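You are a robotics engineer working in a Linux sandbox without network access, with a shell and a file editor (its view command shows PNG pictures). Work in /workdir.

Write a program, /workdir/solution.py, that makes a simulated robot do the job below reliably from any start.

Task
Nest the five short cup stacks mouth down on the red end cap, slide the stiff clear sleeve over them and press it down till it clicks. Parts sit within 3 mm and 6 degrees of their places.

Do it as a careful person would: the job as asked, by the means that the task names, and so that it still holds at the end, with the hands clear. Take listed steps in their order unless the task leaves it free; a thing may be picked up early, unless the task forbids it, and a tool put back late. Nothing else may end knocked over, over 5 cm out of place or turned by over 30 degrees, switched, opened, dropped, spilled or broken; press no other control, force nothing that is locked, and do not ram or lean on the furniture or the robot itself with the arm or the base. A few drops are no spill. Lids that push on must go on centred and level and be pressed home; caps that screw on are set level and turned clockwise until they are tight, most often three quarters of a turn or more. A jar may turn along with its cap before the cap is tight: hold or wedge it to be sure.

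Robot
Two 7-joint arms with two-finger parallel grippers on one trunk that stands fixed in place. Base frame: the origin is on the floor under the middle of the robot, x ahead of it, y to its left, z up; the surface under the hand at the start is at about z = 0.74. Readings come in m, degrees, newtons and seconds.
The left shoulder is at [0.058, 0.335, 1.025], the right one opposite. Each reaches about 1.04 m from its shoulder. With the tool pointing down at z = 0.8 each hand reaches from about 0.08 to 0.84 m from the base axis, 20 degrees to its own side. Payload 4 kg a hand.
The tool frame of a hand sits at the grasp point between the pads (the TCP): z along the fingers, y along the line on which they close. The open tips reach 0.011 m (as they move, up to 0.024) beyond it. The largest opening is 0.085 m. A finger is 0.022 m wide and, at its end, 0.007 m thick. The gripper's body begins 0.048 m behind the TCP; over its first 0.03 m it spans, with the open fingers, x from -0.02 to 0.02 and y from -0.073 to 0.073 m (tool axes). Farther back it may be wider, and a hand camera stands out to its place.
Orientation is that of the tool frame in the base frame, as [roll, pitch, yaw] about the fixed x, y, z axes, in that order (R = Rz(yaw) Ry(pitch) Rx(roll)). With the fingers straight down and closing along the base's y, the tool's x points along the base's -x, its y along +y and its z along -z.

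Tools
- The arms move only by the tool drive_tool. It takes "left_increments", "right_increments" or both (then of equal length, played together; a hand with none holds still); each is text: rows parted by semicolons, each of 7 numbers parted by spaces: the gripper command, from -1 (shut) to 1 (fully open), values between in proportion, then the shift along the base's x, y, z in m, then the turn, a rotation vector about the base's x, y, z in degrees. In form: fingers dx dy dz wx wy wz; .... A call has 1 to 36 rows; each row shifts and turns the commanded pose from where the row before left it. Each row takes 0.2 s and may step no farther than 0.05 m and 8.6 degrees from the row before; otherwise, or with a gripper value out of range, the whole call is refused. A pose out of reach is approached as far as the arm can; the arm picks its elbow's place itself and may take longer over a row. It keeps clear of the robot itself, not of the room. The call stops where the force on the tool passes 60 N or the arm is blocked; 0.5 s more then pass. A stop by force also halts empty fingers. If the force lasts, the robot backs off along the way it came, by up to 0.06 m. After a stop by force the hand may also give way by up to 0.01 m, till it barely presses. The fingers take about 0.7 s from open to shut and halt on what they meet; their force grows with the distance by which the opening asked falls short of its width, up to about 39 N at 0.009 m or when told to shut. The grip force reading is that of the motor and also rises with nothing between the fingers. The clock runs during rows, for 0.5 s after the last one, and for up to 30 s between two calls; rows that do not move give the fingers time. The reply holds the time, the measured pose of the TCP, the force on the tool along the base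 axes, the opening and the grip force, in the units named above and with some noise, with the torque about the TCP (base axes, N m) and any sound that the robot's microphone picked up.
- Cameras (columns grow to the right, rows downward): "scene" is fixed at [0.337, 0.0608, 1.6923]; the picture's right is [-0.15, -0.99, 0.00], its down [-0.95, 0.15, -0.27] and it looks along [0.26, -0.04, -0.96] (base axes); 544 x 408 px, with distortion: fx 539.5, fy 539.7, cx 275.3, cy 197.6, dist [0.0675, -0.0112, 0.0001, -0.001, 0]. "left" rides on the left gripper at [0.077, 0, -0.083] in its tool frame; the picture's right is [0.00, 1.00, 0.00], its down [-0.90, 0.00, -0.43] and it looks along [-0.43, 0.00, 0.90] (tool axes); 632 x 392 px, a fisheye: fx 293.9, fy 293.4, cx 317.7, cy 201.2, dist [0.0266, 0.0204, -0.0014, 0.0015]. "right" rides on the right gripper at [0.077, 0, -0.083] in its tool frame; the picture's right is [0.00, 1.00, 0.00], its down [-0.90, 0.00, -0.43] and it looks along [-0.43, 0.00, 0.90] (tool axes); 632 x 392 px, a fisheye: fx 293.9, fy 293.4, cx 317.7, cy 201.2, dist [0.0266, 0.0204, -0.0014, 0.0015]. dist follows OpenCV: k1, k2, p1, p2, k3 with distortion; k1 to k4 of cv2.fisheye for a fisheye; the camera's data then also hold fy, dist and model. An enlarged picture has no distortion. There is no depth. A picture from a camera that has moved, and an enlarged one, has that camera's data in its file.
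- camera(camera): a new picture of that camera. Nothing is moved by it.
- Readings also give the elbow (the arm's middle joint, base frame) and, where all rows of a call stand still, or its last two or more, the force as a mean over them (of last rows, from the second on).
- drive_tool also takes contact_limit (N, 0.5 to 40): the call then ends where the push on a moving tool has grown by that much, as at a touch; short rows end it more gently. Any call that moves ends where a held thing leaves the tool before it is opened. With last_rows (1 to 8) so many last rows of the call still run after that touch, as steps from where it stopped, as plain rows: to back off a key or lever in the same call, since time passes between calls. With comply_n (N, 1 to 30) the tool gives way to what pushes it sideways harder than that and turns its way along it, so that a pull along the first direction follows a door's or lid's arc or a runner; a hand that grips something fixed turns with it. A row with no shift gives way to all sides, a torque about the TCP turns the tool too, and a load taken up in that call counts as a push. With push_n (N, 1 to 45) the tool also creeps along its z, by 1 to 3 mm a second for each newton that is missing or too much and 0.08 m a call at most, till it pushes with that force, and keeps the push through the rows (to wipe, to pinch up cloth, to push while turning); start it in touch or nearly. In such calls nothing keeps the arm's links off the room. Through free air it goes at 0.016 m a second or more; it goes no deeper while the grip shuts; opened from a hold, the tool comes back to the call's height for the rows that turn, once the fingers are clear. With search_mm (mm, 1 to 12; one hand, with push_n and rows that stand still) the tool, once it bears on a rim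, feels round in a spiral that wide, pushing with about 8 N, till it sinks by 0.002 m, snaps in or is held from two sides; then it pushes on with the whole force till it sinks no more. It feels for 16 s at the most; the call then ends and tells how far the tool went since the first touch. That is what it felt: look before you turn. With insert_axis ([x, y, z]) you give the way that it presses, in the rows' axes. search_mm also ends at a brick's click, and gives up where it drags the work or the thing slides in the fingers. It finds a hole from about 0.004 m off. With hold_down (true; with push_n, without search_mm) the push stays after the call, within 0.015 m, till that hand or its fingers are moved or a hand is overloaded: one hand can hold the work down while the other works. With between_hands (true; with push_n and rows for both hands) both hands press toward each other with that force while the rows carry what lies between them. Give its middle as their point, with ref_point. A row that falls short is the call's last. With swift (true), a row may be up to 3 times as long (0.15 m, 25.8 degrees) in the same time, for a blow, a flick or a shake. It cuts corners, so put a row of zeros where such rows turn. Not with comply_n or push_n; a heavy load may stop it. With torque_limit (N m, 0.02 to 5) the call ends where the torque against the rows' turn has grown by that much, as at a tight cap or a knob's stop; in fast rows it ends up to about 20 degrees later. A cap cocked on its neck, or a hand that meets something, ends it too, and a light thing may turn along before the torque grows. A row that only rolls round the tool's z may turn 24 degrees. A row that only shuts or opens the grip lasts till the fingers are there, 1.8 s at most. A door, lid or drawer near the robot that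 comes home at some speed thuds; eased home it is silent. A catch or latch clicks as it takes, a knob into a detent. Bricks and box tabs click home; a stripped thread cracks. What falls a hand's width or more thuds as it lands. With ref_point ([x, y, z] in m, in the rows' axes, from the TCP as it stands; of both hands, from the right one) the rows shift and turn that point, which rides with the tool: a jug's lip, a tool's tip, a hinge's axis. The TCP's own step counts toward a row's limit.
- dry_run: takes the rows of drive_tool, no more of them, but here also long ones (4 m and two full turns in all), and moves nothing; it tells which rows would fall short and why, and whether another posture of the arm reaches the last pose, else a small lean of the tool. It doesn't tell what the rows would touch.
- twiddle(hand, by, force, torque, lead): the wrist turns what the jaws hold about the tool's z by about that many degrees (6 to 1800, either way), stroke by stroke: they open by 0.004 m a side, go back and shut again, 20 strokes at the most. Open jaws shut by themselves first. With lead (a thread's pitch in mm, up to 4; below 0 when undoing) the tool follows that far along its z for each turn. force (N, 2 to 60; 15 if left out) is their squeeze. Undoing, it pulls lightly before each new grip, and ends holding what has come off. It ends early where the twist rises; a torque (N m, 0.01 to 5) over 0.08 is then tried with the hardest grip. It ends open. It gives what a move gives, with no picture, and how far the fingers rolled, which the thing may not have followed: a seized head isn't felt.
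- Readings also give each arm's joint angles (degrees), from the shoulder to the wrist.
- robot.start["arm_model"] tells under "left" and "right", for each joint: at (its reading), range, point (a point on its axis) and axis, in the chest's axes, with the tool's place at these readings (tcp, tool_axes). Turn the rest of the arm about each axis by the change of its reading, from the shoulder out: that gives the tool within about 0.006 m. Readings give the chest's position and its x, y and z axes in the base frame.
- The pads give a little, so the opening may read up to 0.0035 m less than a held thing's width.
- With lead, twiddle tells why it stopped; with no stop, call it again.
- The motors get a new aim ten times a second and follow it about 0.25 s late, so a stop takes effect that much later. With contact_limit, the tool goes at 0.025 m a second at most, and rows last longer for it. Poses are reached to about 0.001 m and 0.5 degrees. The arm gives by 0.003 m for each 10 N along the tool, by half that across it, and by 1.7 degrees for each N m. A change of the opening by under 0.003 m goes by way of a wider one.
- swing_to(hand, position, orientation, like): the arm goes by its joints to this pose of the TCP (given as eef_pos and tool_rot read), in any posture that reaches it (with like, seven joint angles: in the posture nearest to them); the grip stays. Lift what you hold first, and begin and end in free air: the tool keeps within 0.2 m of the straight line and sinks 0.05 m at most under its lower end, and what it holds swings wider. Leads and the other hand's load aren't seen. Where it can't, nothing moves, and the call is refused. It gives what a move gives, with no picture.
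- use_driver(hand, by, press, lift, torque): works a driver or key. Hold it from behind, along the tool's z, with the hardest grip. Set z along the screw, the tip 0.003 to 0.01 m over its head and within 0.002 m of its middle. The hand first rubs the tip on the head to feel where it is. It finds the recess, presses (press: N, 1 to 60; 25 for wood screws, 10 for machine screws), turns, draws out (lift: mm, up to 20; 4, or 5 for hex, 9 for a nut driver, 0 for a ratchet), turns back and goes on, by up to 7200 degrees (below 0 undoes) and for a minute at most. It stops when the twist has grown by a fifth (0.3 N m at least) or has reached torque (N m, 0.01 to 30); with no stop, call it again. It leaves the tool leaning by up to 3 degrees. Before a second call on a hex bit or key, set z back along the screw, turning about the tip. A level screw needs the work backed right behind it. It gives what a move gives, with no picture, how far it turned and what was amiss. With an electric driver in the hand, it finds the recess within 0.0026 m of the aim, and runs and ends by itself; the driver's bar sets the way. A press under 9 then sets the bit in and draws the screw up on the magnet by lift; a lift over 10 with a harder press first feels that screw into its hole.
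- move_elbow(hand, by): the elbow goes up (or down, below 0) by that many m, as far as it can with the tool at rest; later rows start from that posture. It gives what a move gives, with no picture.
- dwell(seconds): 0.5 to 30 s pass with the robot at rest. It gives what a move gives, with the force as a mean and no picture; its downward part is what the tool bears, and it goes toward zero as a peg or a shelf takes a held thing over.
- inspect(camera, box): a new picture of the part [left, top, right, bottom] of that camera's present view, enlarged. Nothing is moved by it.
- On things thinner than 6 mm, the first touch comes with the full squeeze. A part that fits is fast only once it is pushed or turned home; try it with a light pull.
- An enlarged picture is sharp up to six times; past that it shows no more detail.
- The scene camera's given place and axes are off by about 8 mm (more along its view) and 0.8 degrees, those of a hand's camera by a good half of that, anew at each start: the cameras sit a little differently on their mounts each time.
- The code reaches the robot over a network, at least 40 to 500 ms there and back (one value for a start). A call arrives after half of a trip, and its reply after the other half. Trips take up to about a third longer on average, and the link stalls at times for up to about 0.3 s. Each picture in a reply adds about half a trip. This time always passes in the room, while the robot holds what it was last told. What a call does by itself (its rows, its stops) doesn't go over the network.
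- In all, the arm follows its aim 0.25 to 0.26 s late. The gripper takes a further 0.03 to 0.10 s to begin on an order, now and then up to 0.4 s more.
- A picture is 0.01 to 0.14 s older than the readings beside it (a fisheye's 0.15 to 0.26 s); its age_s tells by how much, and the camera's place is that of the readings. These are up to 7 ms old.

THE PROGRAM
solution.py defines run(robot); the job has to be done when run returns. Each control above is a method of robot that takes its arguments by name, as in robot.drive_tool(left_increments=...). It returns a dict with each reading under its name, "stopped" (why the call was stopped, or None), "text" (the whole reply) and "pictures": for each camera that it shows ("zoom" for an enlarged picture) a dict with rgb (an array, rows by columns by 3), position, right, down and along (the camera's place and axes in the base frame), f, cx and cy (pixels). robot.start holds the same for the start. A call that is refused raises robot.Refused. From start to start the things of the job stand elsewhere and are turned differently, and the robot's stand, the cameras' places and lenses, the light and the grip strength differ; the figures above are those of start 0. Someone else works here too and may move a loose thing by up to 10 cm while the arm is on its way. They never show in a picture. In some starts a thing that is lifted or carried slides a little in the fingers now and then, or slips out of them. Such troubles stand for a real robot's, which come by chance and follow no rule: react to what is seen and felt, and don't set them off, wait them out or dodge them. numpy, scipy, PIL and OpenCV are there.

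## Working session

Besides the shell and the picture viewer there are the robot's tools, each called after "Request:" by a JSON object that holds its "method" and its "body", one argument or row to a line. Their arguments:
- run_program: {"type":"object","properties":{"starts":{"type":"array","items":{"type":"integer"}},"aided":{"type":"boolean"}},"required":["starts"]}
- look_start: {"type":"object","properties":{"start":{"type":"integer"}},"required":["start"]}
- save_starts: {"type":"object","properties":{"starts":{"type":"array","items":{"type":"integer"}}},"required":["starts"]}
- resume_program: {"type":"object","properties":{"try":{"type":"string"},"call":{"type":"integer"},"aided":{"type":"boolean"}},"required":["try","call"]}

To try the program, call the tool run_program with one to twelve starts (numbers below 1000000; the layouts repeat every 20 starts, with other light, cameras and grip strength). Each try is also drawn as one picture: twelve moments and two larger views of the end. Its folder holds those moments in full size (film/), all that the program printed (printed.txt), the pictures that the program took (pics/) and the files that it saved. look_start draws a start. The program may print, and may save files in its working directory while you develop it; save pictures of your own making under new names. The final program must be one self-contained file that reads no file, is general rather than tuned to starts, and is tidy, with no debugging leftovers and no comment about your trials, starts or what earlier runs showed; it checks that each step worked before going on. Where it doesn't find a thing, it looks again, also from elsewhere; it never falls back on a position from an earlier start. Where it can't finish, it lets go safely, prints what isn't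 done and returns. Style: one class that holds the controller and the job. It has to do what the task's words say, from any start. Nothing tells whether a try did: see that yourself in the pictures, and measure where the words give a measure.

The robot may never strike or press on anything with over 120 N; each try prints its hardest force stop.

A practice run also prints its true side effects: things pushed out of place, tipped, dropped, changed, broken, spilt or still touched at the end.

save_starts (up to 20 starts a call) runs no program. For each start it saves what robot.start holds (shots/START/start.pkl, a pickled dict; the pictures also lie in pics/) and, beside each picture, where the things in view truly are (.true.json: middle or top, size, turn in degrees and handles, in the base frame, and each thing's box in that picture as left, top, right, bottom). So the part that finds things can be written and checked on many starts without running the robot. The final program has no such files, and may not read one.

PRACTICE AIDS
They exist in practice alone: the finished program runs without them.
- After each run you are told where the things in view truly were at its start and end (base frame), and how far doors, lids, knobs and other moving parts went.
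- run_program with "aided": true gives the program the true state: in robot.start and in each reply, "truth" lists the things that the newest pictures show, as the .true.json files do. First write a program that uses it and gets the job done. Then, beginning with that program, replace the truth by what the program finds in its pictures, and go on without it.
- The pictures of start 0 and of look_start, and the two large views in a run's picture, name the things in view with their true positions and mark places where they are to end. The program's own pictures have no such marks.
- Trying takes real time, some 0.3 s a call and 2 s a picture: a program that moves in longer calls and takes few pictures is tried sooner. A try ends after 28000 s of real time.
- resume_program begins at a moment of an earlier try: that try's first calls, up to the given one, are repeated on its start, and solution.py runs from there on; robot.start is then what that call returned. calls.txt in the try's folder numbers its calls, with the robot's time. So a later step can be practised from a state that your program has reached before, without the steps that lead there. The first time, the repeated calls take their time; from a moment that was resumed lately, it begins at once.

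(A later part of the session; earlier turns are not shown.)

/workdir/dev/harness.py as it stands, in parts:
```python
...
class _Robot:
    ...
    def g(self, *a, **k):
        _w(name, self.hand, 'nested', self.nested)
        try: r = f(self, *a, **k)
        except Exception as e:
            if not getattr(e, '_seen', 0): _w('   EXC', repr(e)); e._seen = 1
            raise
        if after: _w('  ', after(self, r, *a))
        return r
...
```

```bash
cd /workdir; sed -n 800,1100p dev/prog.py; cat dev/harness.py; cat dev/build.sh
```

```text
            for hand, turn, origin, ray in looks:
                shift, twist = errors[hand].reshape(2, 3) @ turn.T
                miss = origin + shift + turned(ray, twist) - unknowns[:3]
                misses.append((miss - 0.6 * (miss @ unit(ray)) * unit(ray)) / 0.0004)
            return np.concatenate([*misses, unknowns[3:] / np.tile(np.repeat([0.01, 1], 3), 2)])

        looks = []
        for hand in sorted(SIDES, key=lambda hand: hand != self.hand):
            self.use(hand)
            looks += self.looks_at_cap(cap)
        fit = least_squares(misfit, np.r_[cap, np.zeros(12)], loss="soft_l1", x_scale="jac")
        self.mount_errors = dict(zip(SIDES, fit.x[3:].reshape(2, 6)))
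        self.cap = self.pile = fit.x[:3]
        self.table = self.cap[2] - length(CAP)

    def looks_at_cap(self, cap):
        """Measure the cap from several sides: the tool's attitude, the camera's place and the ray."""
        looks = []
        for swing, lean, back, aside, height in CAP_LOOKS:
            azimuth = bearing(cap - shoulder(self.hand)) + swing * SIDES[self.hand]
            at = cap - back * heading(azimuth) + aside * SIDES[self.hand] * heading(azimuth + 90)
            pose = Pose(at_height(at, self.table + height), attitude(azimuth, lean))
            if stretch(self.hand, pose) < 1 and len(looks) < 7:
                self.move(pose)
                view = self.zoom(cap, 0.055)
                share, middle = find_ring(view, CAP.ring, cap, UP, 0.02, 0.02)
                if share > 0.75:
                    looks.append((self.hand, self.pose.turn, view.origin, middle - view.origin))
        if len(looks) < 4:
            raise RuntimeError(f"the {self.hand} camera has too few clear looks at the cap")
        return looks

    def survey(self):
        """Find the loose parts and the room round them; look from elsewhere if one is missing."""
        sights, cells = [], map_points(self.table)
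        for further, wider in ((0, 1), (0.06, 0.6)):
            for hand in sorted(SIDES, key=lambda hand: hand != self.hand):
                self.use(hand)
                for ahead, aside, lean in STATIONS:
                    at = self.cap + [ahead + further, SIDES[hand] * aside * wider, 0]
                    self.travel(Pose(at_height(at, self.table + OVER_CARDS), attitude(0, lean)))
                    sights.append(self.sight())
            bare = bare_table(sights, cells)
            near = (distance_transform_edt(~bare) * MAP_CELL < 0.045) & (apart(cells, self.cap) > 0.05)
            self.parts = (find_standing(sights, STACK, cells[near & ~bare], STACKS - self.nested)
                          + find_standing(sights, SLEEVE, cells[near], 1))
            self.room, self.front = free_room(bare, cells, self.parts + self.fixtures())
            if len(self.parts) == STACKS - self.nested + 1:
                return

    def check_parts(self):
        """Make sure that no part in view has left its place."""
        sight = self.sight()
        for part in self.parts:
            ring = part.shape.ring
            edge = part.top + SPOKES @ across(part.axis) * (ring.inner + ring.outer) / 2
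            if sample(sight.blue, project(sight.view, edge)).mean() > 0.6:
                raise RuntimeError(f"a {part.shape.name} is no longer where it was")

    def measure(self, part, held=False):
        """The part with its top where the camera sees it now.

        The palm shades half of a held part's ring, so its height is then taken as it is given.
        """
        squeeze = self.pose.turn[:, 1] if held and part.shape is STACK else None
        rise = 0 if held else 0.009
        share, top = self.find(part.shape.ring, part.top, part.axis, 0.012, rise, squeeze)
        if share < RING_SEEN:
            raise RuntimeError(f"the {part.shape.name} is not where it should be")
        return part._replace(top=top)

    def measure_load(self):
        """See how the load sits in the fingers; the sleeve's mouth shows through its clear top."""
        part, share = in_base(self.load, self.pose), 0
        if part.shape is SLEEVE:
            guess = part.top - SLEEVE_MOUTH.depth * part.axis
            share, rim = self.find(SLEEVE_MOUTH, guess, part.axis, 0.018, 0.012)
        if share > RING_SEEN:
            slid = part._replace(top=part.top + ((rim - guess) @ part.axis) * part.axis)
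            top = self.measure(slid, held=True).top
            self.load = in_tool(Part(SLEEVE, top, unit(top - rim)), self.pose)
        else:
            self.load = in_tool(self.measure(part, held=True), self.pose)

    def inspect_pile(self, turn=None):
        """Look down on the cap to see what is on it, and tamp a stack that has not gone home."""
        for may_tamp in (True, False):
            self.look_at_pile(turn)
            if self.sleeved or self.pile[2] < self.cap[2] + 0.02:
                count = STACKS * self.sleeved
                break
            level = 1 + (self.pile[2] - self.seat(0)[2]) / PITCH
            count = min(round(level), STACKS)
            if not may_tamp or (count <= self.nested and abs(level - count) * PITCH < 0.004):
                break
            self.press_pile(5)
        self.nested = count

    def look_at_pile(self, turn):
        """Measure the uppermost ring on the cap: the sleeve's, a stack's or the cap's own."""
        top = self.seat(self.nested - 1)
        at = at_height(self.cap, max(self.table + OVER_PARTS, top[2] + 0.07))
        if turn is None:
            turn = attitude(bearing(at - shoulder(self.hand)), 36)
        self.opening = max(self.opening, STACK.grip.wide)
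        self.travel(Pose(at, turn), at[2])
        guesses = [(STACK, self.seat(below) + 0.008 * UP) for below in range(STACKS)]
        guesses.sort(key=lambda guess: abs(guess[1][2] - top[2]))
        guesses.insert(len(guesses) * bool(self.nested), (CAP, self.cap))
        if self.nested == STACKS and not self.parts:
            guesses.insert(0, (SLEEVE, self.cap + (length(SLEEVE) - SEAT_DEPTH + 0.008) * UP))
        for shape, guess in guesses:
            view = self.zoom(guess, shape.ring.outer + 0.022)
            share, middle = find_ring(view, shape.ring, guess, UP, 0.01, 0.016)
            if share > 0.6:
                self.pile, self.sleeved = middle, shape is SLEEVE
                return
        raise RuntimeError("the top of the pile cannot be made out")

    def find(self, ring, centre, axis, reach, rise, squeeze=None):
        view = self.zoom(centre, ring.outer + reach + 0.006)
        return find_ring(view, ring, centre, axis, reach, rise, squeeze)

    def sight(self):
        view = self.corrected(self.robot.camera(camera=self.hand)["pictures"][self.hand])
        seen = unhidden(view, self.pose, self.opening)
        if self.hand not in self.table_colours:
            self.table_colours[self.hand] = table_colour(view, seen)
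        return sight_of(view, seen, self.table_colours[self.hand])

    def zoom(self, centre, radius):
        """An enlarged picture of what lies within radius of a point."""
        first, then = self.first_views[self.hand]
        moved = self.pose.turn @ then.turn.T
        wide = first._replace(origin=self.pose.at + moved @ (first.origin - then.at),
                              axes=first.axes @ moved.T)
        last_pixel = np.array(first.rgb.shape[1::-1]) - 1
        half = radius * wide.focal[0] / np.linalg.norm(centre - wide.origin)
        half = int(np.clip(half, 40, last_pixel.min() // 2))
        middle = np.clip(project(wide, centre), half, last_pixel - half).astype(int)
        box = np.r_[middle - half, middle + half].tolist()
        return self.corrected(self.robot.inspect(camera=self.hand, box=box)["pictures"]["zoom"])

    def corrected(self, picture):
        """A picture's view with the error of the camera's mount taken out."""
        view = view_of(picture)
        shift, twist = self.mount_errors[self.hand].reshape(2, 3) @ self.pose.turn.T
        return view._replace(origin=view.origin + shift, axes=turned(view.axes.T, twist).T)

    # ---- Moving ----

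    def pose_of(self, hand):
        turn = Rotation.from_euler("xyz", self.readings[hand + "_tool_rot"], degrees=True)
        return Pose(np.array(self.readings[hand + "_eef_pos"]), turn.as_matrix())

    @property
    def pose(self):
        return self.pose_of(self.hand)

    def turn_cameras_forward(self):
        """Roll each wrist, the way it has room to, until its camera is on the far side."""
        for self.hand, side in SIDES.items():
            at = np.array([0.44, 0.28 * side, self.table + OVER_CARDS])
            self.move(no_lower(self.pose, at[2]))
            if self.pose.turn[0, 0] < 0:
                self.move(Pose(at, attitude(-90 * side, 0)))
            self.park()

    def use(self, hand):
        if hand != self.hand:
            self.park()
            self.hand = hand

    def park(self):
        self.opening = FULL_OPENING
        at = np.array([0.37, 0.38 * SIDES[self.hand], self.table + OVER_CARDS + 0.02])
        self.travel(Pose(at, attitude(0, 15)), self.table + OVER_PARTS)

    def travel(self, goal, lowest=0.0):
        """Go to a pose by the lowest path that is clear, straight or round a corner."""
        start = self.pose
        if self.room is not None:
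            for pose in self.route(start, goal, max(lowest, min(start.at[2], goal.at[2]))):
                if np.linalg.norm(pose.at - self.pose.at) > 0.004 < np.linalg.norm(pose.at - goal.at):
                    self.move(pose)
        self.move(goal)

    def route(self, start, goal, lowest):
        nearer, farther = sorted((start.at, goal.at), key=lambda at: at[0])
        corner = Pose(np.array([nearer[0], farther[1], 0]), between(start, goal, 0.5).turn)
        best_gap, best_path = -1, None
        for height in np.arange(lowest, lowest + 0.2, 0.02):
            for stops in ((start, goal), (start, corner, goal)):
                path = [no_lower(pose, height) for pose in stops]
                gap = self.clearance(sweep(path), self.opening)
                if gap > 0.012:
                    return path
                if gap > best_gap + 0.002:
                    best_gap, best_path = gap, path
            if max(stretch(self.hand, raised(pose, 0.02)) for pose in path) > 1:
                break
        return best_path

    def settle(self, goal):
        """Trim the hand's pose until it is right to within a millimetre."""
        for _ in range(3):
            if np.linalg.norm(goal.at - self.pose.at) > 0.001:
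                self.move(goal, pace=0.005)

    def move(self, goal, pace=None, **options):
        """Go straight to a pose, and make sure that the hand got there."""
        for _ in range(2):
            stopped = self.shift(goal, pace or (0.025 if self.load else 0.04), **options)
            if stopped:
                raise RuntimeError(f"the {self.hand} hand was stopped: {stopped}")
            if (np.linalg.norm(goal.at - self.pose.at) < 0.005
                    and np.linalg.norm(turn_between(self.pose.turn, goal.turn)) < 3):
                return
        raise RuntimeError(f"the {self.hand} hand fell short of its goal")

    def shift(self, goal, pace, **options):
        """Drive toward a pose in rows no longer than pace. Gives the reason if it was stopped."""
        step = np.r_[goal.at - self.pose.at, turn_between(self.pose.turn, goal.turn)]
        count = int(max(np.linalg.norm(step[:3]) / pace, np.linalg.norm(step[3:]) / 7)) + 1
        return self.drive([step / count] * count + [np.zeros(6)], **options)

    def set_opening(self, width):
        self.opening = width
        self.drive([np.zeros(6)] * 4)

    def drive(self, rows, **options):
        fingers = 2 * self.opening / FULL_OPENING - 1
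        for first in range(0, len(rows), 36):
            text = "; ".join(" ".join(f"{value:.5f}" for value in (fingers, *row))
                             for row in rows[first:first + 36])
            self.readings = self.robot.drive_tool(**{self.hand + "_increments": text}, **options)
            self.listen()
            stopped = self.readings["stopped"]
            if stopped and "left the tool" in stopped and self.load:
                name, self.load = self.load.shape.name, None
                raise RuntimeError(f"the {name} slipped out of the fingers")
            if stopped:
                return stopped
        return None

    def listen(self):
        """Note the click of the sleeve in its cap."""
        if self.nested == STACKS and "snap" in str(self.readings.get("heard")):
            self.clicked = True


def run(robot):
    CupSleever(robot).run()


# ======== development harness (not part of the final program) ========
import pickle as _pickle, time as _time, traceback as _tb, sys as _sys
np.set_printoptions(precision=1, suppress=True, linewidth=200)
_T = open('trace.txt', 'w'); _LOG = []; _RINGS = []; _STATE = {'truth': {}, 'n': 0, 't': 0}
def _w(*a): print(f"[{_STATE['n']:3d} {_STATE['t']:5.1f}]", *a, file=_T); _T.flush()
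def _pack(o):
    o = dict(o)
    if o.get('pictures'):
        o['pictures'] = {k: dict(p, rgb=cv2.imencode('.png', p['rgb'], [16, 1])[1]) for k, p in o['pictures'].items()}
    return o
class _Robot:
    def __init__(s, r): s.r = r; s.start = r.start; s.Refused = r.Refused; _LOG.append(('start', {}, _pack(r.start))); s._tr(r.start)
    def _tr(s, o):
        if o.get('pictures') and o.get('truth') is not None: _STATE['truth'] = o['truth']
    def __getattr__(s, name):
        def call(**kw):
            _STATE['n'] += 1
            o = getattr(s.r, name)(**kw); _LOG.append((name, kw, _pack(o))); s._tr(o)
            _STATE['t'] = o.get('time', _STATE['t'])
            if name == 'drive_tool' and (o['stopped'] or o.get('heard')):
                h = 'left' if 'left_increments' in kw else 'right'
                _w('   !', o.get('heard'), (o['stopped'] or '')[:70], o[h + '_eef_pos'], o[h + '_ft_force'])
            return o
        return call
def _near(p, names):
    best = None
    for t in _STATE['truth'] or []:
        if any(n in t['name'] for n in names):
            top = np.array([*t['centre'][:2], t['foot_top_z'][1]])
            if best is None or np.linalg.norm(top - p) < np.linalg.norm(best[0] - p): best = (top, t['tilt'])
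    return '' if best is None else f'err {(p - best[0]) * 1e3} tilt {best[1]}'
_fr = find_ring
def find_ring(view, ring, centre, axis, reach, rise, squeeze=None):
    q, m = _fr(view, ring, centre, axis, reach, rise, squeeze)
    name = {STACK.ring: 'five', SLEEVE.ring: 'clear', CAP.ring: 'end cap'}.get(ring, 'mouth')
    _w(f'   ring {name:7s}{"S" if squeeze is not None else " "} q={q:.2f} d={(m - centre) * 1e3}', _near(m, [name]), '<-', _sys._getframe(2).f_code.co_name, _sys._getframe(3).f_code.co_name)
    tops = [(np.array([*t['centre'][:2], t['foot_top_z'][1]]), t['tilt']) for t in _STATE['truth'] or [] if (name if name != 'mouth' else 'clear') in t['name']]
    _RINGS.append(dict(n=_STATE['n'], view=tuple(view._replace(rgb=None)), name=name, centre=centre, axis=axis, reach=reach, rise=rise, squeeze=squeeze, q=q, m=m,
                       true=min(tops, key=lambda t: np.linalg.norm(t[0] - m), default=None), by=_sys._getframe(2).f_code.co_name + '/' + _sys._getframe(3).f_code.co_name))
    return q, m
_po = polish
def polish(sights, part):
    s, p = _po(sights, part); _w(f'   cand {p.shape.name} {s:.2f} {np.round(p.top * 1e3)} {p.axis}'); return s, p
def _wrap(name, after=None):
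    f = getattr(CupSleever, name, None)
    if f is None: return
    def g(self, *a, **k):
        _w(name, self.hand, 'nested', self.nested)
        try: r = f(self, *a, **k)
        except Exception as e:
            if not getattr(e, '_seen', 0): _w('   EXC', repr(e)); e._seen = 1
            raise
        if after: _w('  ', after(self, r, *a))
        return r
    setattr(CupSleever, name, g)
def _pl(s, p, *a):
    if p is None: return 'no plan'
    return f"plan {p.hand} cost {p.cost:.1f} top {p.part.top * 1e3} az {bearing(p.pick.turn[:, 2]):.0f}/{bearing(p.place.turn[:, 2]):.0f} lean {np.degrees(np.arccos(-p.pick.turn[2, 2])):.0f}"
def _gr(s, r, *a): return f"width {s.readings[s.hand + '_grip_width']} force {s.readings[s.hand + '_grasp_force']} joints {s.readings[s.hand + '_joint angles']}"
_wrap('calibrate', lambda s, r, *a: f"cap {s.cap * 1e3} " + ' '.join(f'{e[:3] * 1e3} {np.round(e[3:] * 10)}' for e in s.mount_errors.values()))
_wrap('plan', _pl); _wrap('pick', _gr)
_wrap('feel_way_down', lambda s, r, home, *a: f"{r} above home {(in_base(s.load, s.pose).top[2] - home) * 1e3:.1f} " + _gr(s, r))
_wrap('inspect_pile', lambda s, r, *a: f"nested {s.nested} sleeved {s.sleeved} pile-cap {(s.pile - s.cap) * 1e3}")
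_wrap('measure_load', lambda s, r, *a: f"axis {in_base(s.load, s.pose).axis * 57.3}")
for _n in ('survey', 'bring_over_pile', 'put_down', 'press_pile', 'make_room', 'back_off', 'work', 'stand_up', 'turn_round'): _wrap(_n)
def run(robot):
    t = _time.process_time()
    try:
        c = CupSleever(_Robot(robot)); c.run()
    except Exception:
        _w(_tb.format_exc()); print('CRASH', _tb.format_exc()[-300:])
    _w('cpu', _time.process_time() - t)
    _pickle.dump(_LOG, open('log.pkl', 'wb')); _pickle.dump(_RINGS, open('rings.pkl', 'wb'))
#!/bin/sh
cd /workdir/dev
if [ "$1" = final ]; then cp prog.py ../solution.py; else cat prog.py harness.py > ../solution.py; fi
python3 -c "import ast;ast.parse(open('/workdir/solution.py').read())" && wc -l ../solution.py
```

```bash
cd /workdir; ls runs | tail -30; cat dev/calls.py; cat dev/summ.py; cat dev/replay.py; python3 - <<'E'
import pickle,numpy as np
for i in range(20):
    s=pickle.load(open(f'shots/{i}/start.pkl','rb'))
    print(i,np.round(s['left_eef_pos'],2),np.round(s['left_tool_rot']),np.round(s['left_joint angles']).astype(int),'|',np.round(s['right_eef_pos'],2),np.round(s['right_tool_rot']),np.round(s['right_joint angles']).astype(int))
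print(s['arm_model'])
E
```

```text
002_start0
003_start0
004_start0
005_start0
006_start1
006_start10
006_start12
006_start13
006_start5
006_start7
006_start8
006_start9
007_start24
007_start31
007_start43
007_start59
007_start66
007_start77
008_start100
008_start111
009_start101
009_start102
009_start103
009_start104
009_start105
009_start106
009_start107
009_start108
009_start109
009_start110
import sys,pickle,glob,numpy as np
d=glob.glob('/workdir/runs/'+sys.argv[1])[0]; log=pickle.load(open(d+'/log.pkl','rb'))
for i in range(int(sys.argv[2]),min(int(sys.argv[3])+1,len(log))):
    n,k,o=log[i]
    if n in('drive_tool','start','swing_to'):
        h='left' if 'left_increments' in k or n=='start' or k.get('hand')=='left' else 'right'
        r=np.array([[float(x) for x in row.split()] for row in k[h+'_increments'].split(';')]) if n=='drive_tool' else np.zeros((1,7))
        print(i,h[0],len(r),np.round(r[:,1:4].sum(0)*1e3).astype(int),np.round(r[:,4:].sum(0)).astype(int),'->',o[h+'_eef_pos'],np.round(o[h+'_tool_rot']).astype(int),np.round(o[h+'_joint angles']).astype(int),'w',o[h+'_grip_width'],o[h+'_grasp_force'],o.get('heard') or '',(o['stopped'] or '')[-40:], o['text'][:150].replace('\n','|') if not o['text'].startswith('time') and not o['stopped'] else '')
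    else: print(i,n,[ (t['name'][:4],t['centre'],t['tilt']) for t in o.get('truth',[]) if ('five' in t['name'] or 'clear' in t['name']) and t['tilt']>0])
import sys,glob,re
for d in sorted(glob.glob('/workdir/runs/'+sys.argv[1])):
    try: L=open(d+'/trace.txt').read().split('\n')
    except FileNotFoundError: continue
    print('==',d.split('/')[-1],L[-2][:30])
    q={}
    for l in L:
        m=re.search(r'ring (\w+)[ a-z]*?(S?) q=([\d.]+).*<- (\w+) (\w+)',l)
        if m: q.setdefault(m[1][:2]+':'+(m[5] if m[4]=='measure' else m[4])[:9],[]).append(float(m[3]))
    print('   minq',' '.join(f'{k}={min(v):.2f}' for k,v in q.items()))
    print('   home',[re.search(r'above home ([-\d.]+)',l)[1] for l in L if 'above home' in l],'costs',[re.search(r'cost ([\d.]+)',l)[1] for l in L if ' cost ' in l],'meas',sum('measure_load' in l and 'nested' in l for l in L))
    for l in L:
        if re.search(r'EXC|press_pile|make_room|thud|Traceback|no plan|left the tool|stand_up|turn_round',l): print('  ',l[:170])
"""python3 replay.py RUNDIR [solution]: feeds the logged replies to a solution; writes into RUNDIR/replay"""
import sys,pickle,os,cv2,numpy as np
def unpack(o):
    o=dict(o)
    if o.get('pictures'): o['pictures']={k:dict(p,rgb=cv2.imdecode(p['rgb'],1)) for k,p in o['pictures'].items()}
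    return o
class Fake:
    class Refused(Exception): pass
    def __init__(s,log): s.log=log; s.i=0; s.start=unpack(log[0][2])
    def __getattr__(s,name):
        def call(**kw):
            s.i+=1; n,k,o=s.log[s.i]
            assert n==name,(s.i,n,name)
            return unpack(o)
        return call
if __name__=='__main__':
    d=os.path.abspath(sys.argv[1]); log=pickle.load(open(d+'/log.pkl','rb')); src=open(sys.argv[2] if len(sys.argv)>2 else '/workdir/solution.py').read()
    os.makedirs(d+'/replay',exist_ok=True); os.chdir(d+'/replay'); g={'__name__':'x'}; exec(src,g); g['run'](Fake(log))
0 [0.49 0.23 1.03] [ 180.    0. -180.] [-28  36 -71  84  34  84 136] | [ 0.43 -0.15  1.08] [-180.    0. -180.] [-10  20 -50  83  16  84 140]
1 [0.45 0.31 1.09] [-180.    0. -180.] [129 -44  74  88  43 102 131] | [ 0.45 -0.09  1.05] [180.   0. 180.] [ 21  22 -16  79   6  80 143]
2 [0.49 0.23 1.  ] [-180.    0.  180.] [-20  29 -51  89  23  73 146] | [ 0.44 -0.12  1.06] [-180.    0. -180.] [  2  22 -39  82  14  80 139]
3 [0.53 0.1  1.01] [-180.    0.  180.] [ 11  34 -28  69  15  80 143] | [ 0.49 -0.23  0.99] [ 180.    0. -180.] [-24  32 -60  89  29  75 141]
4 [0.49 0.23 0.99] [-180.    0. -180.] [-14  26 -40  90  18  70 151] | [ 0.49 -0.23  1.04] [-180.    0. -180.] [-26  32 -66  82  30  84 140]
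5 [0.45 0.11 1.08] [-180.    0.  180.] [ 14  20 -22  78   7  84 144] | [ 0.45 -0.31  1.04] [-180.    0.  180.] [-47  39 -89  93  39  87 136]
6 [0.51 0.18 1.02] [180.   0. 180.] [ -8  31 -44  79  22  79 143] | [ 0.42 -0.18  1.08] [180.   0. 180.] [-17  18 -53  86  14  83 143]
7 [0.5  0.22 1.03] [ 180.    0. -180.] [-25  36 -70  82  33  85 136] | [ 0.52 -0.16  1.03] [ 180.    0. -180.] [ -1  30 -36  75  18  80 145]
8 [0.48 0.26 1.04] [ 180.    0. -180.] [-29  27 -59  87  23  79 148] | [ 0.49 -0.23  1.01] [-180.    0.  180.] [-25  33 -64  86  30  79 139]
9 [0.44 0.13 1.07] [180.   0. 180.] [  9  19 -26  81   8  82 144] | [ 0.42 -0.18  1.09] [180.   0. 180.] [-11  16 -46  83  12  85 145]
10 [0.49 0.24 1.04] [-180.    0. -180.] [-13  23 -37  85  14  77 155] | [ 0.45 -0.08  1.08] [-180.    0. -180.] [ 17  23 -24  74   9  85 140]
11 [0.53 0.34 0.99] [-180.    0.  180.] [-37  39 -64  85  35  78 150] | [ 0.53 -0.1   1.01] [ 180.    0. -180.] [  8  35 -34  69  19  81 140]
12 [0.49 0.23 0.99] [-180.    0. -180.] [-14  26 -39  90  17  70 152] | [ 0.49 -0.23  1.  ] [180.   0. 180.] [-23  33 -60  88  29  76 140]
13 [0.44 0.13 1.08] [ 180.    0. -180.] [  7  20 -31  80  10  83 143] | [ 0.41 -0.2   1.09] [ 180.    0. -180.] [-31  22 -72  88  20  86 138]
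14 [0.51 0.18 1.04] [ 180.    0. -180.] [ -4  28 -38  76  17  82 147] | [ 0.48 -0.26  1.03] [ 180.    0. -180.] [-33  33 -71  87  31  82 140]
15 [0.46 0.42 1.02] [180.   0. 180.] [  36   28   74   94  -28   79 -137] | [ 0.45 -0.08  1.03] [-180.    0.  180.] [ 13  26 -30  81  13  77 136]
16 [0.44 0.32 1.07] [ 180.    0. -180.] [125 -42  77  94  42  96 133] | [ 0.45 -0.08  1.04] [ 180.    0. -180.] [ 22  23 -16  79   6  79 142]
17 [0.48 0.26 1.07] [-180.    0. -180.] [140 -45  82  86  45  98 127] | [ 0.53 -0.1   1.  ] [180.   0. 180.] [  8  35 -32  71  18  79 141]
18 [0.47 0.27 1.02] [-180.    0. -180.] [-34  30 -66  90  27  78 145] | [ 0.44 -0.14  1.09] [ 180.    0. -180.] [  1  18 -36  79  11  86 144]
19 [0.5  0.22 1.01] [ 180.    0. -180.] [-27  38 -72  86  37  82 133] | [ 0.51 -0.19  1.01] [-180.    0. -180.] [-13  32 -50  82  24  77 142]
{'left': {'at': [-26.88, 38.43, -72.01, 86.3, 36.68, 81.87, 133.38], 'range': [[-175.0, 175.0], [-126.0, 126.0], [-175.0, 175.0], [2.0, 145.0], [-175.0, 175.0], [-117.0, 117.0], [-175.0, 175.0]], 'point': [[0.06, 0.33, -0.1284], [0.0576, 0.3348, 0.0], [0.1713, 0.3996, 0.1648], [0.2846, 0.4548, 0.3334], [0.4231, 0.301, 0.3077], [0.495, 0.2247, 0.2928], [0.4949, 0.2245, 0.1253]], 'axis': [[0.0, 0.0, -1.0], [-0.4521, 0.892, 0.0], [0.5544, 0.281, 0.7834], [0.5249, 0.6124, -0.5912], [0.6802, -0.7193, -0.1411], [0.7266, 0.6871, 0.0003], [0.0005, -0.0001, -1.0]], 'slides': [False, False, False, False, False, False, False], 'tcp': [0.495, 0.2245, -0.0167], 'tool_axes': [[-1.0, -0.0004, -0.0005], [-0.0004, 1.0, -0.0001], [0.0005, -0.0001, -1.0]]}, 'right': {'at': [-13.23, 31.66, -49.98, 82.41, 24.36, 77.13, 142.09], 'range': [[-175.0, 175.0], [-126.0, 126.0], [-175.0, 175.0], [2.0, 145.0], [-175.0, 175.0], [-117.0, 117.0], [-175.0, 175.0]], 'point':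 [[0.06, -0.33, -0.1284], [0.0588, -0.3352, 0.0], [0.1648, -0.3667, 0.1791], [0.2692, -0.3871, 0.3607], [0.4264, -0.2573, 0.317], [0.5078, -0.1937, 0.2934], [0.5078, -0.1935, 0.126]], 'axis': [[0.0, 0.0, 1.0], [0.2289, 0.9735, 0.0], [-0.511, 0.1202, -0.8512], [-0.4874, 0.7752, 0.402], [-0.7694, -0.5989, 0.2222], [-0.6143, 0.7891, -0.0001], [-0.0006, -0.0003, 1.0]], 'slides': [False, False, False, False, False, False, False], 'tcp': [0.5079, -0.1935, -0.0161], 'tool_axes': [[-1.0, 0.0002, -0.0006], [0.0002, 1.0, 0.0003], [0.0006, 0.0003, -1.0]]}}
```

```bash
cd /workdir; python3 - <<'E'
import pickle,glob,numpy as np
for d in sorted(glob.glob('runs/00[89]*')):
    log=pickle.load(open(d+'/log.pkl','rb'))
    out=[]
    for h,s in (('left',1),('right',-1)):
        js=[]
        for n,k,o in log:
            if n=='drive_tool' and h+'_increments' in k and np.linalg.norm(np.array(o[h+'_eef_pos'])-[.37,.38*s,1.08])<0.01:
                js.append(np.round(o[h+'_joint angles']).astype(int).tolist())
        print(d[-8:],h,np.round(log[0][2][h+'_joint angles']).astype(int).tolist(),'parks',js[:1],js[-1:],len(js))
E
```

```text
start100 left [-41, 25, -69, 87, 23, 84, 152] parks [[-51, -11, -30, 110, -12, 66, 24]] [[-101, 29, -121, 110, 31, 73, -27]] 3
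start100 right [14, 25, -28, 80, 11, 78, 138] parks [[-12, -10, 1, 111, -4, 64, 14]] [[-14, -10, -1, 111, -4, 65, 14]] 4
start111 left [-42, 27, -72, 88, 25, 84, 150] parks [[-53, -12, -31, 111, -13, 66, 25]] [[-46, -11, -27, 110, -11, 66, 23]] 6
start111 right [-5, 31, -42, 78, 21, 79, 143] parks [[-27, -10, -11, 111, -6, 64, 18]] [[4, -11, 13, 112, 0, 64, 10]] 5
start101 left [10, 19, 34, 86, -11, 78, -155] parks [] [] 0
start101 right [40, 20, -5, 90, 2, 70, 134] parks [] [] 0
start102 left [-6, 22, -27, 87, 10, 74, 158] parks [[-15, -10, -2, 111, -4, 64, 14]] [[100, 20, 138, 113, 156, -72, -136]] 4
start102 right [-21, 32, -56, 89, 28, 74, 141] parks [[-43, -11, -24, 110, -10, 65, 22]] [[-17, -10, -3, 111, -4, 64, 14]] 5
start103 left [10, 16, -22, 80, 6, 85, 148] parks [[-8, -10, 3, 111, -3, 64, 13]] [[-60, -12, -36, 111, -15, 67, 28]] 7
start103 right [-36, 36, -79, 87, 36, 86, 136] parks [[-64, -13, -39, 110, -16, 67, 29]] [[-46, -10, -26, 110, -11, 65, 22]] 8
start104 left [-4, 19, -43, 82, 13, 84, 142] parks [[-25, -10, -10, 111, -6, 64, 17]] [[5, -11, 15, 112, 0, 64, 10]] 7
start104 right [-38, 36, -80, 87, 35, 86, 138] parks [[-64, -13, -39, 110, -16, 67, 29]] [[-91, 36, -123, 110, 39, 79, -38]] 8
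start105 left [-21, 5, 18, 97, -2, 78, -141] parks [] [] 0
start105 right [-45, 33, -72, 88, 31, 82, 151] parks [] [] 0
start106 left [-10, 19, -49, 82, 14, 86, 141] parks [[-30, -10, -15, 111, -7, 64, 18]] [[-4, -10, 7, 111, -2, 64, 11]] 6
start106 right [-44, 36, -85, 89, 36, 88, 138] parks [[-68, -14, -42, 110, -17, 67, 31]] [[97, 21, 136, 112, 155, -72, -135]] 6
start107 left [-40, 26, -70, 87, 25, 84, 150] parks [[-52, -11, -31, 110, -12, 65, 24]] [[99, 20, 137, 112, 156, -72, -136]] 10
start107 right [-20, 34, -61, 81, 29, 82, 139] parks [[-47, -11, -27, 110, -11, 65, 23]] [[106, -53, 45, 113, 50, 100, -60]] 11
start108 left [-12, 19, -50, 87, 15, 81, 142] parks [[-31, -10, -15, 111, -7, 65, 18]] [[-65, -13, -40, 111, -16, 67, 30]] 4
start108 right [-4, 30, -41, 75, 20, 82, 144] parks [[-25, -10, -10, 111, -6, 64, 17]] [[-22, -10, -7, 111, -6, 64, 17]] 4
start109 left [-7, 27, -38, 78, 16, 80, 149] parks [[-23, -10, -8, 111, -6, 64, 17]] [[-58, -12, -35, 111, -14, 66, 27]] 4
start109 right [-10, 31, -48, 78, 23, 81, 143] parks [[-32, -10, -15, 111, -8, 65, 19]] [[-46, -11, -25, 111, -11, 64, 24]] 5
start110 left [-22, 22, -46, 84, 16, 80, 155] parks [[-30, -10, -14, 110, -7, 65, 18]] [[-84, 42, -124, 110, 44, 85, -45]] 6
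start110 right [14, 21, -25, 73, 9, 87, 142] parks [[-9, -10, 2, 111, -2, 64, 12]] [[60, -22, 50, 112, 20, 68, -15]] 7
```

```bash
cd /workdir; python3 dev/calls.py '009_start107' 270 330 | cut -c1-220 | grep -v "inspect\|camera"
```

```text
271 r 12 [-167 -366   20] [ 0 16  0] -> [0.3707, -0.3809, 1.0792] [-180  -15    0] [ 74 -29  53 112  30  74 -28] w 0.0852 0.1   
272 l 13 [ 353 -231 -130] [ -2 -15 -16] -> [0.7238, 0.1495, 0.9501] [180 -30 -16] [  47   48   62   82  116  -52 -137] w 0.0643 0.0   
273 l 4 [  0   1 -99] [0 0 0] -> [0.7236, 0.1513, 0.8499] [180 -30 -15] [  44   54   54   88  105  -41 -126] w 0.0643 0.0   
276 l 4 [0 0 0] [0 0 0] -> [0.7235, 0.1513, 0.8506] [180 -30 -15] [  44   54   54   88  105  -41 -126] w 0.0851 0.0   
277 l 4 [ 0  0 20] [0 0 0] -> [0.7238, 0.1513, 0.8713] [180 -30 -15] [  45   53   56   87  108  -43 -129] w 0.0851 0.2   
278 l 3 [ 0  0 78] [0 0 0] -> [0.7242, 0.1509, 0.9506] [180 -30 -15] [  47   48   62   82  117  -51 -138] w 0.0851 0.1   
279 l 5 [ -55 -115   -1] [ -2  -6 -11] -> [0.668, 0.0344, 0.9485] [180 -36 -26] [  59   44   57   91  111  -40 -128] w 0.0851 0.0   
281 l 10 [-159  271  111] [ 2 11 26] -> [0.5087, 0.3066, 1.0589] [180 -25   0] [  80   22  100  108  144  -54 -147] w 0.0851 0.1   
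283 l 5 [120 -51   1] [  0 -10   0] -> [0.6293, 0.255, 1.0599] [-180  -34    0] [  63   31   81   98  131  -48 -148] w 0.0851 0.1   
285 l 6 [ -90 -170    0] [0 4 0] -> [0.5387, 0.0851, 1.0595] [180 -30   0] [  90   44   98   96  131  -62 -169] w 0.0851 0.2   
287 l 10 [-169  295   20] [ 0 15  0] -> [0.3704, 0.3801, 1.0782] [180 -15   0] [  99   20  137  112  156  -72 -136] w 0.0851 0.1   
288 r 7 [138 146 -20] [  0 -10   0] -> [0.5091, -0.2341, 1.0596] [180 -25   0] [129 -11 104 106  27  50 -36] w 0.0852 0.0   
290 r 5 [120  50   0] [  0 -10   0] -> [0.6296, -0.1845, 1.0592] [-180  -35    0] [158 -25 123  95  52  47 -55] w 0.0852 0.1   
292 r 6 [-91 170   0] [0 5 0] -> [0.546, -0.0276, 1.0597] [-180  -30    0] [175 -46  92  88  76  86 -84] w 0.0852 0.1   
293 r 2 [-7 13  0] [0 0 0] -> [0.5461, -0.0279, 1.0601] [-180  -30    0] [175 -46  91  88  76  87 -84] w 0.0852 0.0   
294 r 4 [0 0 0] [0 0 0] -> [0.546, -0.0279, 1.0602] [-180  -30    0] [175 -46  91  88  76  87 -84] w 0.0852 0.0   
295 r 4 [ 0  0 20] [0 0 0] -> [0.5456, -0.028, 1.08] [-180  -30    0] [176 -44  91  86  74  88 -82] w 0.0852 0.0   
296 r 2 [ 0  0 30] [0 0 0] -> [0.5453, -0.0298, 1.1102] [-179  -30    0] [175 -40  93  82  70  87 -77] w 0.0852 0.2   
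297 r 7 [ 124   65 -161] [ 1 -6 31] -> [0.6699, 0.0361, 0.9488] [180 -36  31] [173 -64  97  84  91  62 -52] w 0.0852 0.1   
299 r 10 [-161 -271  111] [ -3  11 -31] -> [0.5082, -0.2347, 1.0596] [180 -25   0] [134 -43  72 106  64  81 -70] w 0.0852 0.1   
301 r 5 [121  50   0] [  0 -10   0] -> [0.6292, -0.1837, 1.0592] [180 -35   0] [150 -46  88  95  79  75 -70] w 0.0852 0.0   
303 r 6 [-90 169   0] [0 5 0] -> [0.5462, -0.0278, 1.061] [-180  -31    0] [176 -44  95  88  74  84 -83] w 0.0852 0.1   
304 r 2 [-7 13 -2] [0 1 0] -> [0.5464, -0.0282, 1.0609] [-180  -30    0] [175 -44  94  88  74  84 -83] w 0.0852 0.0   
305 r 4 [0 0 0] [0 0 0] -> [0.5464, -0.0283, 1.061] [-180  -31    0] [175 -44  94  88  74  84 -83] w 0.0852 0.0   
306 r 4 [ 0  0 20] [0 0 0] -> [0.5459, -0.0281, 1.0807] [-180  -30    0] [176 -44  92  86  74  87 -82] w 0.0852 0.1   
307 r 2 [ 0  0 30] [0 0 0] -> [0.546, -0.0297, 1.1108] [-179  -31    0] [175 -42  90  82  72  89 -78] w 0.0852 0.0   
308 r 7 [ 123   65 -161] [ 1 -5 31] -> [0.6694, 0.0376, 0.9494] [179 -36  32] [174 -65  96  84  92  64 -52] w 0.0852 0.0   
310 r 10 [-160 -272  110] [ -2  11 -31] -> [0.5088, -0.2357, 1.0586] [-180  -25    0] [134 -45  71 106  65  82 -71] w 0.0852 0.2   
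312 r 5 [120  51   1] [  0 -10   0] -> [0.6289, -0.184, 1.0596] [180 -35   0] [150 -48  86  95  80  77 -71] w 0.0852 0.0   
314 r 6 [-90 169   0] [0 5 0] -> [0.5468, -0.0281, 1.0601] [-180  -30    0] [176 -44  94  88  74  84 -84] w 0.0852 0.1   
315 r 2 [-8 14 -1] [0 1 0] -> [0.5468, -0.0282, 1.06] [-180  -30    0] [175 -44  94  88  74  84 -84] w 0.0852 0.0   
316 r 4 [0 0 0] [0 0 0] -> [0.5468, -0.0282, 1.0601] [-180  -30    0] [175 -44  94  88  74  84 -84] w 0.0852 0.1   
317 r 4 [ 0  0 20] [0 0 0] -> [0.5464, -0.0283, 1.0811] [-180  -30    0] [176 -43  93  86  73  86 -82] w 0.0852 0.1   
318 r 2 [ 0  0 30] [0 0 0] -> [0.547, -0.0307, 1.1109] [-179  -30   -1] [175 -38  96  82  67  84 -76] w 0.0852 0.1   
319 r 7 [ 122   66 -161] [ 1 -6 31] -> [0.6691, 0.0375, 0.9499] [179 -36  32] [174 -63  98  84  90  61 -52] w 0.0852 0.1   
321 r 10 [-160 -272  110] [ -2  11 -31] -> [0.509, -0.2334, 1.0593] [-180  -25    0] [133 -42  74 106  62  79 -68] w 0.0852 0.0   
323 r 5 [120  49   0] [  0 -10   0] -> [0.6285, -0.1859, 1.0593] [-180  -35    0] [149 -45  89  96  78  73 -70] w 0.0852 0.0   
325 r 6 [-89 171   0] [0 5 0] -> [0.5475, -0.0284, 1.0599] [180 -30   0] [176 -46  92  88  76  86 -84] w 0.0852 0.1   
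326 r 2 [-8 14  0] [0 1 0] -> [0.5471, -0.0292, 1.0595] [180 -30   0] [176 -45  93  88  75  85 -84] w 0.0852 0.0   
327 r 4 [0 0 0] [0 0 0] -> [0.547, -0.0291, 1.0596] [180 -30   0] [175 -45  93  88  75  85 -84] w 0.0852 0.1   
328 r 4 [ 0  0 20] [0 0 0] -> [0.5466, -0.0286, 1.0806] [180 -30   0] [176 -43  93  86  73  86 -81] w 0.0852 0.0   
329 r 2 [ 0  0 30] [0 0 0] -> [0.5461, -0.0302, 1.1083] [-180  -30    0] [176 -39  96  82  68  85 -77] w 0.0852 0.1   
330 r 7 [ 123   66 -159] [ 1 -5 31] -> [0.67, 0.0366, 0.9493] [180 -36  32] [173 -64  97  84  91  62 -51] w 0.0852 0.0   
```

```bash
cd /workdir; cat > solution.py <<'E'
import numpy as np
def run(robot):
    HOME=[-14,-10,-1,111,-4,64,14]
    r=robot.start
    for h,s in (('left',1),('right',-1)):
        print(h,r[h+'_eef_pos'],r[h+'_joint angles'])
        p=np.array(r[h+'_eef_pos']); g=np.array([.37,.38*s,1.08]); d=g-p; n=int(np.linalg.norm(d)/.04)+1
        r=robot.drive_tool(**{h+'_increments':';'.join(['1 %f %f %f 0 0 0'%tuple(d/n)]*n)})
        print(' moved',r['time'],r[h+'_eef_pos'],r[h+'_joint angles'])
        try:
            r=robot.swing_to(hand=h,position=g.tolist(),orientation=[180,-15,0],like=HOME)
            print(' swung',r['time'],r[h+'_eef_pos'],r[h+'_tool_rot'],r[h+'_joint angles'],r['stopped'])
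        except robot.Refused as e: print(' refused',e)
    if r['time']<0: return
    o=robot.dry_run(left_increments='1 0.2 -0.2 -0.2 0 0 0; 1 0 0 0 0 0 170; 1 0 0 0 0 0 60;1 0.6 0 0 0 0 0')
    print(list(o.keys()), o['text'])
E
```

```text
(no output)
```

Request:
{"method": "run_program", "body": {
  "starts": [101,105,1,15]
}}

```text
start 101: the program ran to its end; ended at 24 s after 5 calls; force stops 0; side effects: none; picture: runs/010_start101/film.png
truly, at the start (base frame, m): five-cup stack middle [0.564, 0.273, 0.773], turned -15.0 degrees; five-cup stack middle [0.586, 0.378, 0.773], turned 68.0 degrees; five-cup stack middle [0.731, 0.2, 0.773], turned -29.0 degrees; five-cup stack middle [0.675, 0.407, 0.773], turned -91.0 degrees; five-cup stack middle [0.614, 0.128, 0.773], turned 29.0 degrees; stiff clear sleeve middle [0.727, -0.112, 0.819], turned -141.0 degrees; brass cone nut middle [0.435, 0.71, 0.861], turned -90.0 degrees; red scrap tray middle [0.435, 0.59, 0.751], turned -90.0 degrees; nylon pilot cone middle [0.435, 0.71, 0.835], turned -90.0 degrees; new curling die middle [0.435, 0.71, 0.81], turned -90.0 degrees; red sleeve end cap middle [0.72, 0.085, 0.756], turned -90.0 degrees; curling punch leaflet middle [0.704, 0.75, 0.873], turned -90.0 degrees
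truly, at the end (base frame, m): five-cup stack middle [0.564, 0.273, 0.773], turned -15.0 degrees; five-cup stack middle [0.586, 0.378, 0.773], turned 68.0 degrees; five-cup stack middle [0.731, 0.2, 0.773], turned -29.0 degrees; five-cup stack middle [0.675, 0.407, 0.773], turned -91.0 degrees; five-cup stack middle [0.614, 0.128, 0.773], turned 29.0 degrees; stiff clear sleeve middle [0.727, -0.112, 0.819], turned -141.0 degrees; yellow hose plug middle [0.385, -0.452, 0.748], turned -180.0 degrees; red hose plug middle [0.465, -0.462, 0.748], turned -180.0 degrees; blue hose plug middle [0.545, -0.457, 0.748], turned -180.0 degrees; red scrap tray middle [0.435, 0.59, 0.751], turned -90.0 degrees; brass cone nut middle [0.435, 0.71, 0.861], turned -90.0 degrees; nylon pilot cone middle [0.435, 0.71, 0.835], turned -90.0 degrees; new curling die middle [0.435, 0.71, 0.81], turned -90.0 degrees
left [0.4812, 0.4346, 1.047] [10.4, 19.0, 34.5, 86.0, -10.9, 78.3, -155.1]
 moved 1.4 [0.3684, 0.379, 1.0782] [21.9, -0.7, 31.1, 101.2, 0.4, 79.1, -170.8]
 swung 11.5 [0.37, 0.3801, 1.0798] [180.0, -15.0, 0.1] [-13.4, -10.0, -0.7, 111.1, -3.7, 64.3, 13.8] None
right [0.3751, -0.0257, 1.0025] [40.0, 20.1, -5.4, 90.1, 2.0, 69.8, 134.3]
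 moved 16.7 [0.3674, -0.3802, 1.0792] [-72.5, 38.2, -109.1, 98.6, 35.8, 94.6, 142.1]
 swung 24.1 [0.3702, -0.3807, 1.0805] [180.0, -14.8, -0.2] [-15.3, -9.8, -2.2, 110.8, -4.0, 64.7, 14.2] None
['stopped', 'text', 'left hand would fall short', 'pictures'] left hand would fall short: row 3, 4 (row 3: joint 6, 7 at its end (1 is at the shoulder); short by 0.001 m and 24.0 degrees; no clear posture reaches the last pose from here)

start 105: the program ran to its end; ended at 22 s after 5 calls; force stops 0; side effects: none; picture: runs/010_start105/film.png
truly, at the start (base frame, m): five-cup stack middle [0.545, 0.121, 0.773], turned -4.0 degrees; five-cup stack middle [0.657, 0.187, 0.773], turned -139.0 degrees; five-cup stack middle [0.554, -0.035, 0.773], turned 30.0 degrees; five-cup stack middle [0.653, 0.088, 0.773], turned -167.0 degrees; five-cup stack middle [0.552, -0.296, 0.773], turned 141.0 degrees; stiff clear sleeve middle [0.669, -0.22, 0.819], turned 50.0 degrees; brass cone nut middle [0.385, 0.56, 0.861], turned -90.0 degrees; nylon pilot cone middle [0.385, 0.56, 0.835], turned -90.0 degrees; new curling die middle [0.385, 0.56, 0.81], turned -90.0 degrees; red scrap tray middle [0.385, 0.44, 0.751], turned -90.0 degrees; worn curling die middle [0.385, 0.665, 0.748], turned -78.0 degrees; blue hose plug middle [0.495, -0.607, 0.748], turned -180.0 degrees; curling punch leaflet middle [0.654, 0.6, 0.873], turned -90.0 degrees; red hose plug middle [0.415, -0.612, 0.748], turned -180.0 degrees; yellow hose plug middle [0.335, -0.602, 0.748], turned -180.0 degrees; red sleeve end cap middle [0.67, -0.065, 0.756], turned -90.0 degrees
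truly, at the end (base frame, m): five-cup stack middle [0.545, 0.121, 0.773], turned -4.0 degrees; five-cup stack middle [0.657, 0.187, 0.773], turned -139.0 degrees; five-cup stack middle [0.554, -0.035, 0.773], turned 30.0 degrees; five-cup stack middle [0.653, 0.088, 0.773], turned -167.0 degrees; five-cup stack middle [0.552, -0.296, 0.773], turned 141.0 degrees; stiff clear sleeve middle [0.669, -0.22, 0.819], turned 50.0 degrees; brass cone nut middle [0.385, 0.56, 0.861], turned -90.0 degrees; nylon pilot cone middle [0.385, 0.56, 0.835], turned -90.0 degrees; new curling die middle [0.385, 0.56, 0.81], turned -90.0 degrees; red scrap tray middle [0.385, 0.44, 0.751], turned -90.0 degrees; yellow hose plug middle [0.335, -0.602, 0.748], turned -180.0 degrees; red hose plug middle [0.415, -0.612, 0.748], turned -180.0 degrees; blue hose plug middle [0.495, -0.607, 0.748], turned -180.0 degrees; curling punch leaflet middle [0.654, 0.6, 0.873], turned -90.0 degrees; worn curling die middle [0.385, 0.665, 0.748], turned -78.0 degrees
left [0.3395, 0.5388, 1.0674] [-20.8, 5.4, 18.1, 97.1, -1.7, 77.8, -140.8]
 moved 1.8 [0.3693, 0.3803, 1.08] [-4.8, 0.4, 4.6, 99.8, 0.1, 79.7, -170.6]
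 swung 12.0 [0.3695, 0.3802, 1.0805] [179.9, -15.1, 0.0] [-12.2, -10.2, 0.4, 111.1, -3.6, 64.3, 13.8] None
right [0.4813, -0.3359, 1.0343] [-44.7, 32.7, -72.3, 87.9, 31.3, 82.3, 150.8]
 moved 13.6 [0.3696, -0.3801, 1.079] [-79.0, 26.6, -99.9, 98.6, 26.3, 86.3, 156.3]
 swung 21.8 [0.3702, -0.3798, 1.0796] [-179.8, -15.0, -0.1] [-15.4, -9.9, -2.1, 111.0, -4.4, 64.4, 14.6] None
['stopped', 'text', 'left hand would fall short', 'pictures'] left hand would fall short: row 3, 4 (row 3: joint 6, 7 at its end (1 is at the shoulder); short by 0.001 m and 24.0 degrees; no clear posture reaches the last pose from here)

start 1: the program ran to its end; ended at 23 s after 5 calls; force stops 0; side effects: none; picture: runs/010_start1/film.png
truly, at the start (base frame, m): five-cup stack middle [0.564, 0.273, 0.773], turned -15.0 degrees; five-cup stack middle [0.586, 0.378, 0.773], turned 68.0 degrees; five-cup stack middle [0.731, 0.2, 0.773], turned -29.0 degrees; five-cup stack middle [0.675, 0.407, 0.773], turned -91.0 degrees; five-cup stack middle [0.614, 0.128, 0.773], turned 29.0 degrees; stiff clear sleeve middle [0.727, -0.112, 0.819], turned -141.0 degrees; red sleeve end cap middle [0.72, 0.085, 0.756], turned -90.0 degrees; red scrap tray middle [0.435, 0.59, 0.751], turned -90.0 degrees
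truly, at the end (base frame, m): five-cup stack middle [0.564, 0.273, 0.773], turned -15.0 degrees; five-cup stack middle [0.586, 0.378, 0.773], turned 68.0 degrees; five-cup stack middle [0.731, 0.2, 0.773], turned -29.0 degrees; five-cup stack middle [0.675, 0.407, 0.773], turned -91.0 degrees; five-cup stack middle [0.614, 0.128, 0.773], turned 29.0 degrees; stiff clear sleeve middle [0.727, -0.112, 0.819], turned -141.0 degrees; yellow hose plug middle [0.385, -0.452, 0.748], turned -180.0 degrees; red hose plug middle [0.465, -0.462, 0.748], turned -180.0 degrees; blue hose plug middle [0.545, -0.457, 0.748], turned -180.0 degrees; red scrap tray middle [0.435, 0.59, 0.751], turned -90.0 degrees; brass cone nut middle [0.435, 0.71, 0.861], turned -90.0 degrees; nylon pilot cone middle [0.435, 0.71, 0.835], turned -90.0 degrees; new curling die middle [0.435, 0.71, 0.81], turned -90.0 degrees
left [0.4456, 0.3117, 1.0906] [129.0, -44.0, 74.5, 88.5, 43.1, 101.7, 130.7]
 moved 1.4 [0.3687, 0.3795, 1.08] [109.1, -46.4, 60.6, 101.4, 40.4, 101.9, 131.8]
 swung 8.5 [0.3697, 0.3802, 1.0801] [-179.9, -15.0, 0.1] [-12.3, -10.1, 0.1, 111.2, -3.4, 64.3, 13.3] None
right [0.4511, -0.0896, 1.051] [20.7, 21.9, -16.1, 79.2, 6.0, 79.7, 143.2]
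 moved 12.4 [0.3699, -0.3795, 1.0818] [-82.2, 11.8, -84.9, 97.9, 11.8, 81.1, 175.6]
 swung 21.8 [0.3701, -0.3802, 1.0799] [-179.9, -14.8, 0.1] [-15.0, -9.8, -1.8, 110.8, -4.2, 64.6, 14.6] None
['stopped', 'text', 'left hand would fall short', 'pictures'] left hand would fall short: row 3, 4 (row 3: joint 6, 7 at its end (1 is at the shoulder); short by 0.001 m and 24.0 degrees; no clear posture reaches the last pose from here)

start 15: the program ran to its end; ended at 23 s after 5 calls; force stops 0; side effects: none; picture: runs/010_start15/film.png
truly, at the start (base frame, m): five-cup stack middle [0.582, 0.335, 0.773], turned -95.0 degrees; five-cup stack middle [0.665, 0.421, 0.773], turned 169.0 degrees; five-cup stack middle [0.619, 0.227, 0.773], turned -43.0 degrees; five-cup stack middle [0.727, 0.314, 0.773], turned -83.0 degrees; five-cup stack middle [0.558, 0.115, 0.773], turned 170.0 degrees; stiff clear sleeve middle [0.578, 0.026, 0.819], turned 43.0 degrees; red scrap tray middle [0.435, 0.59, 0.751], turned -90.0 degrees; brass cone nut middle [0.435, 0.71, 0.861], turned -90.0 degrees; nylon pilot cone middle [0.435, 0.71, 0.835], turned -90.0 degrees; new curling die middle [0.435, 0.71, 0.81], turned -90.0 degrees; red sleeve end cap middle [0.72, 0.085, 0.756], turned -90.0 degrees; curling punch leaflet middle [0.703, 0.75, 0.873], turned -90.0 degrees
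truly, at the end (base frame, m): five-cup stack middle [0.582, 0.335, 0.773], turned -95.0 degrees; five-cup stack middle [0.665, 0.421, 0.773], turned 169.0 degrees; five-cup stack middle [0.619, 0.227, 0.773], turned -43.0 degrees; five-cup stack middle [0.727, 0.314, 0.773], turned -83.0 degrees; five-cup stack middle [0.558, 0.115, 0.773], turned 170.0 degrees; stiff clear sleeve middle [0.578, 0.026, 0.819], turned 43.0 degrees; yellow hose plug middle [0.385, -0.452, 0.748], turned -180.0 degrees; red hose plug middle [0.465, -0.462, 0.748], turned -180.0 degrees; blue hose plug middle [0.545, -0.457, 0.748], turned -180.0 degrees; red scrap tray middle [0.435, 0.59, 0.751], turned -90.0 degrees; brass cone nut middle [0.435, 0.71, 0.861], turned -90.0 degrees; nylon pilot cone middle [0.435, 0.71, 0.835], turned -90.0 degrees; new curling die middle [0.435, 0.71, 0.81], turned -90.0 degrees
left [0.4626, 0.4229, 1.0193] [35.6, 28.2, 74.4, 94.3, -27.6, 78.8, -137.4]
 moved 1.4 [0.3696, 0.3806, 1.0796] [79.8, 11.4, 105.1, 101.5, -11.2, 81.4, -152.8]
 swung 10.5 [0.3698, 0.3802, 1.08] [179.7, -15.1, 0.1] [-11.5, -10.1, 1.2, 111.1, -3.7, 64.3, 13.8] None
right [0.4529, -0.0791, 1.0287] [13.3, 25.5, -29.9, 80.6, 12.7, 77.2, 136.5]
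 moved 13.9 [0.3707, -0.3802, 1.0797] [-81.5, 12.3, -84.6, 98.1, 12.3, 80.8, 175.0]
 swung 22.7 [0.3701, -0.38, 1.08] [-179.9, -15.0, -0.1] [-14.5, -10.0, -1.4, 111.1, -4.1, 64.3, 14.3] None
['stopped', 'text', 'left hand would fall short', 'pictures'] left hand would fall short: row 3, 4 (row 3: joint 6, 7 at its end (1 is at the shoulder); short by 0.001 m and 24.0 degrees; no clear posture reaches the last pose from here)
```

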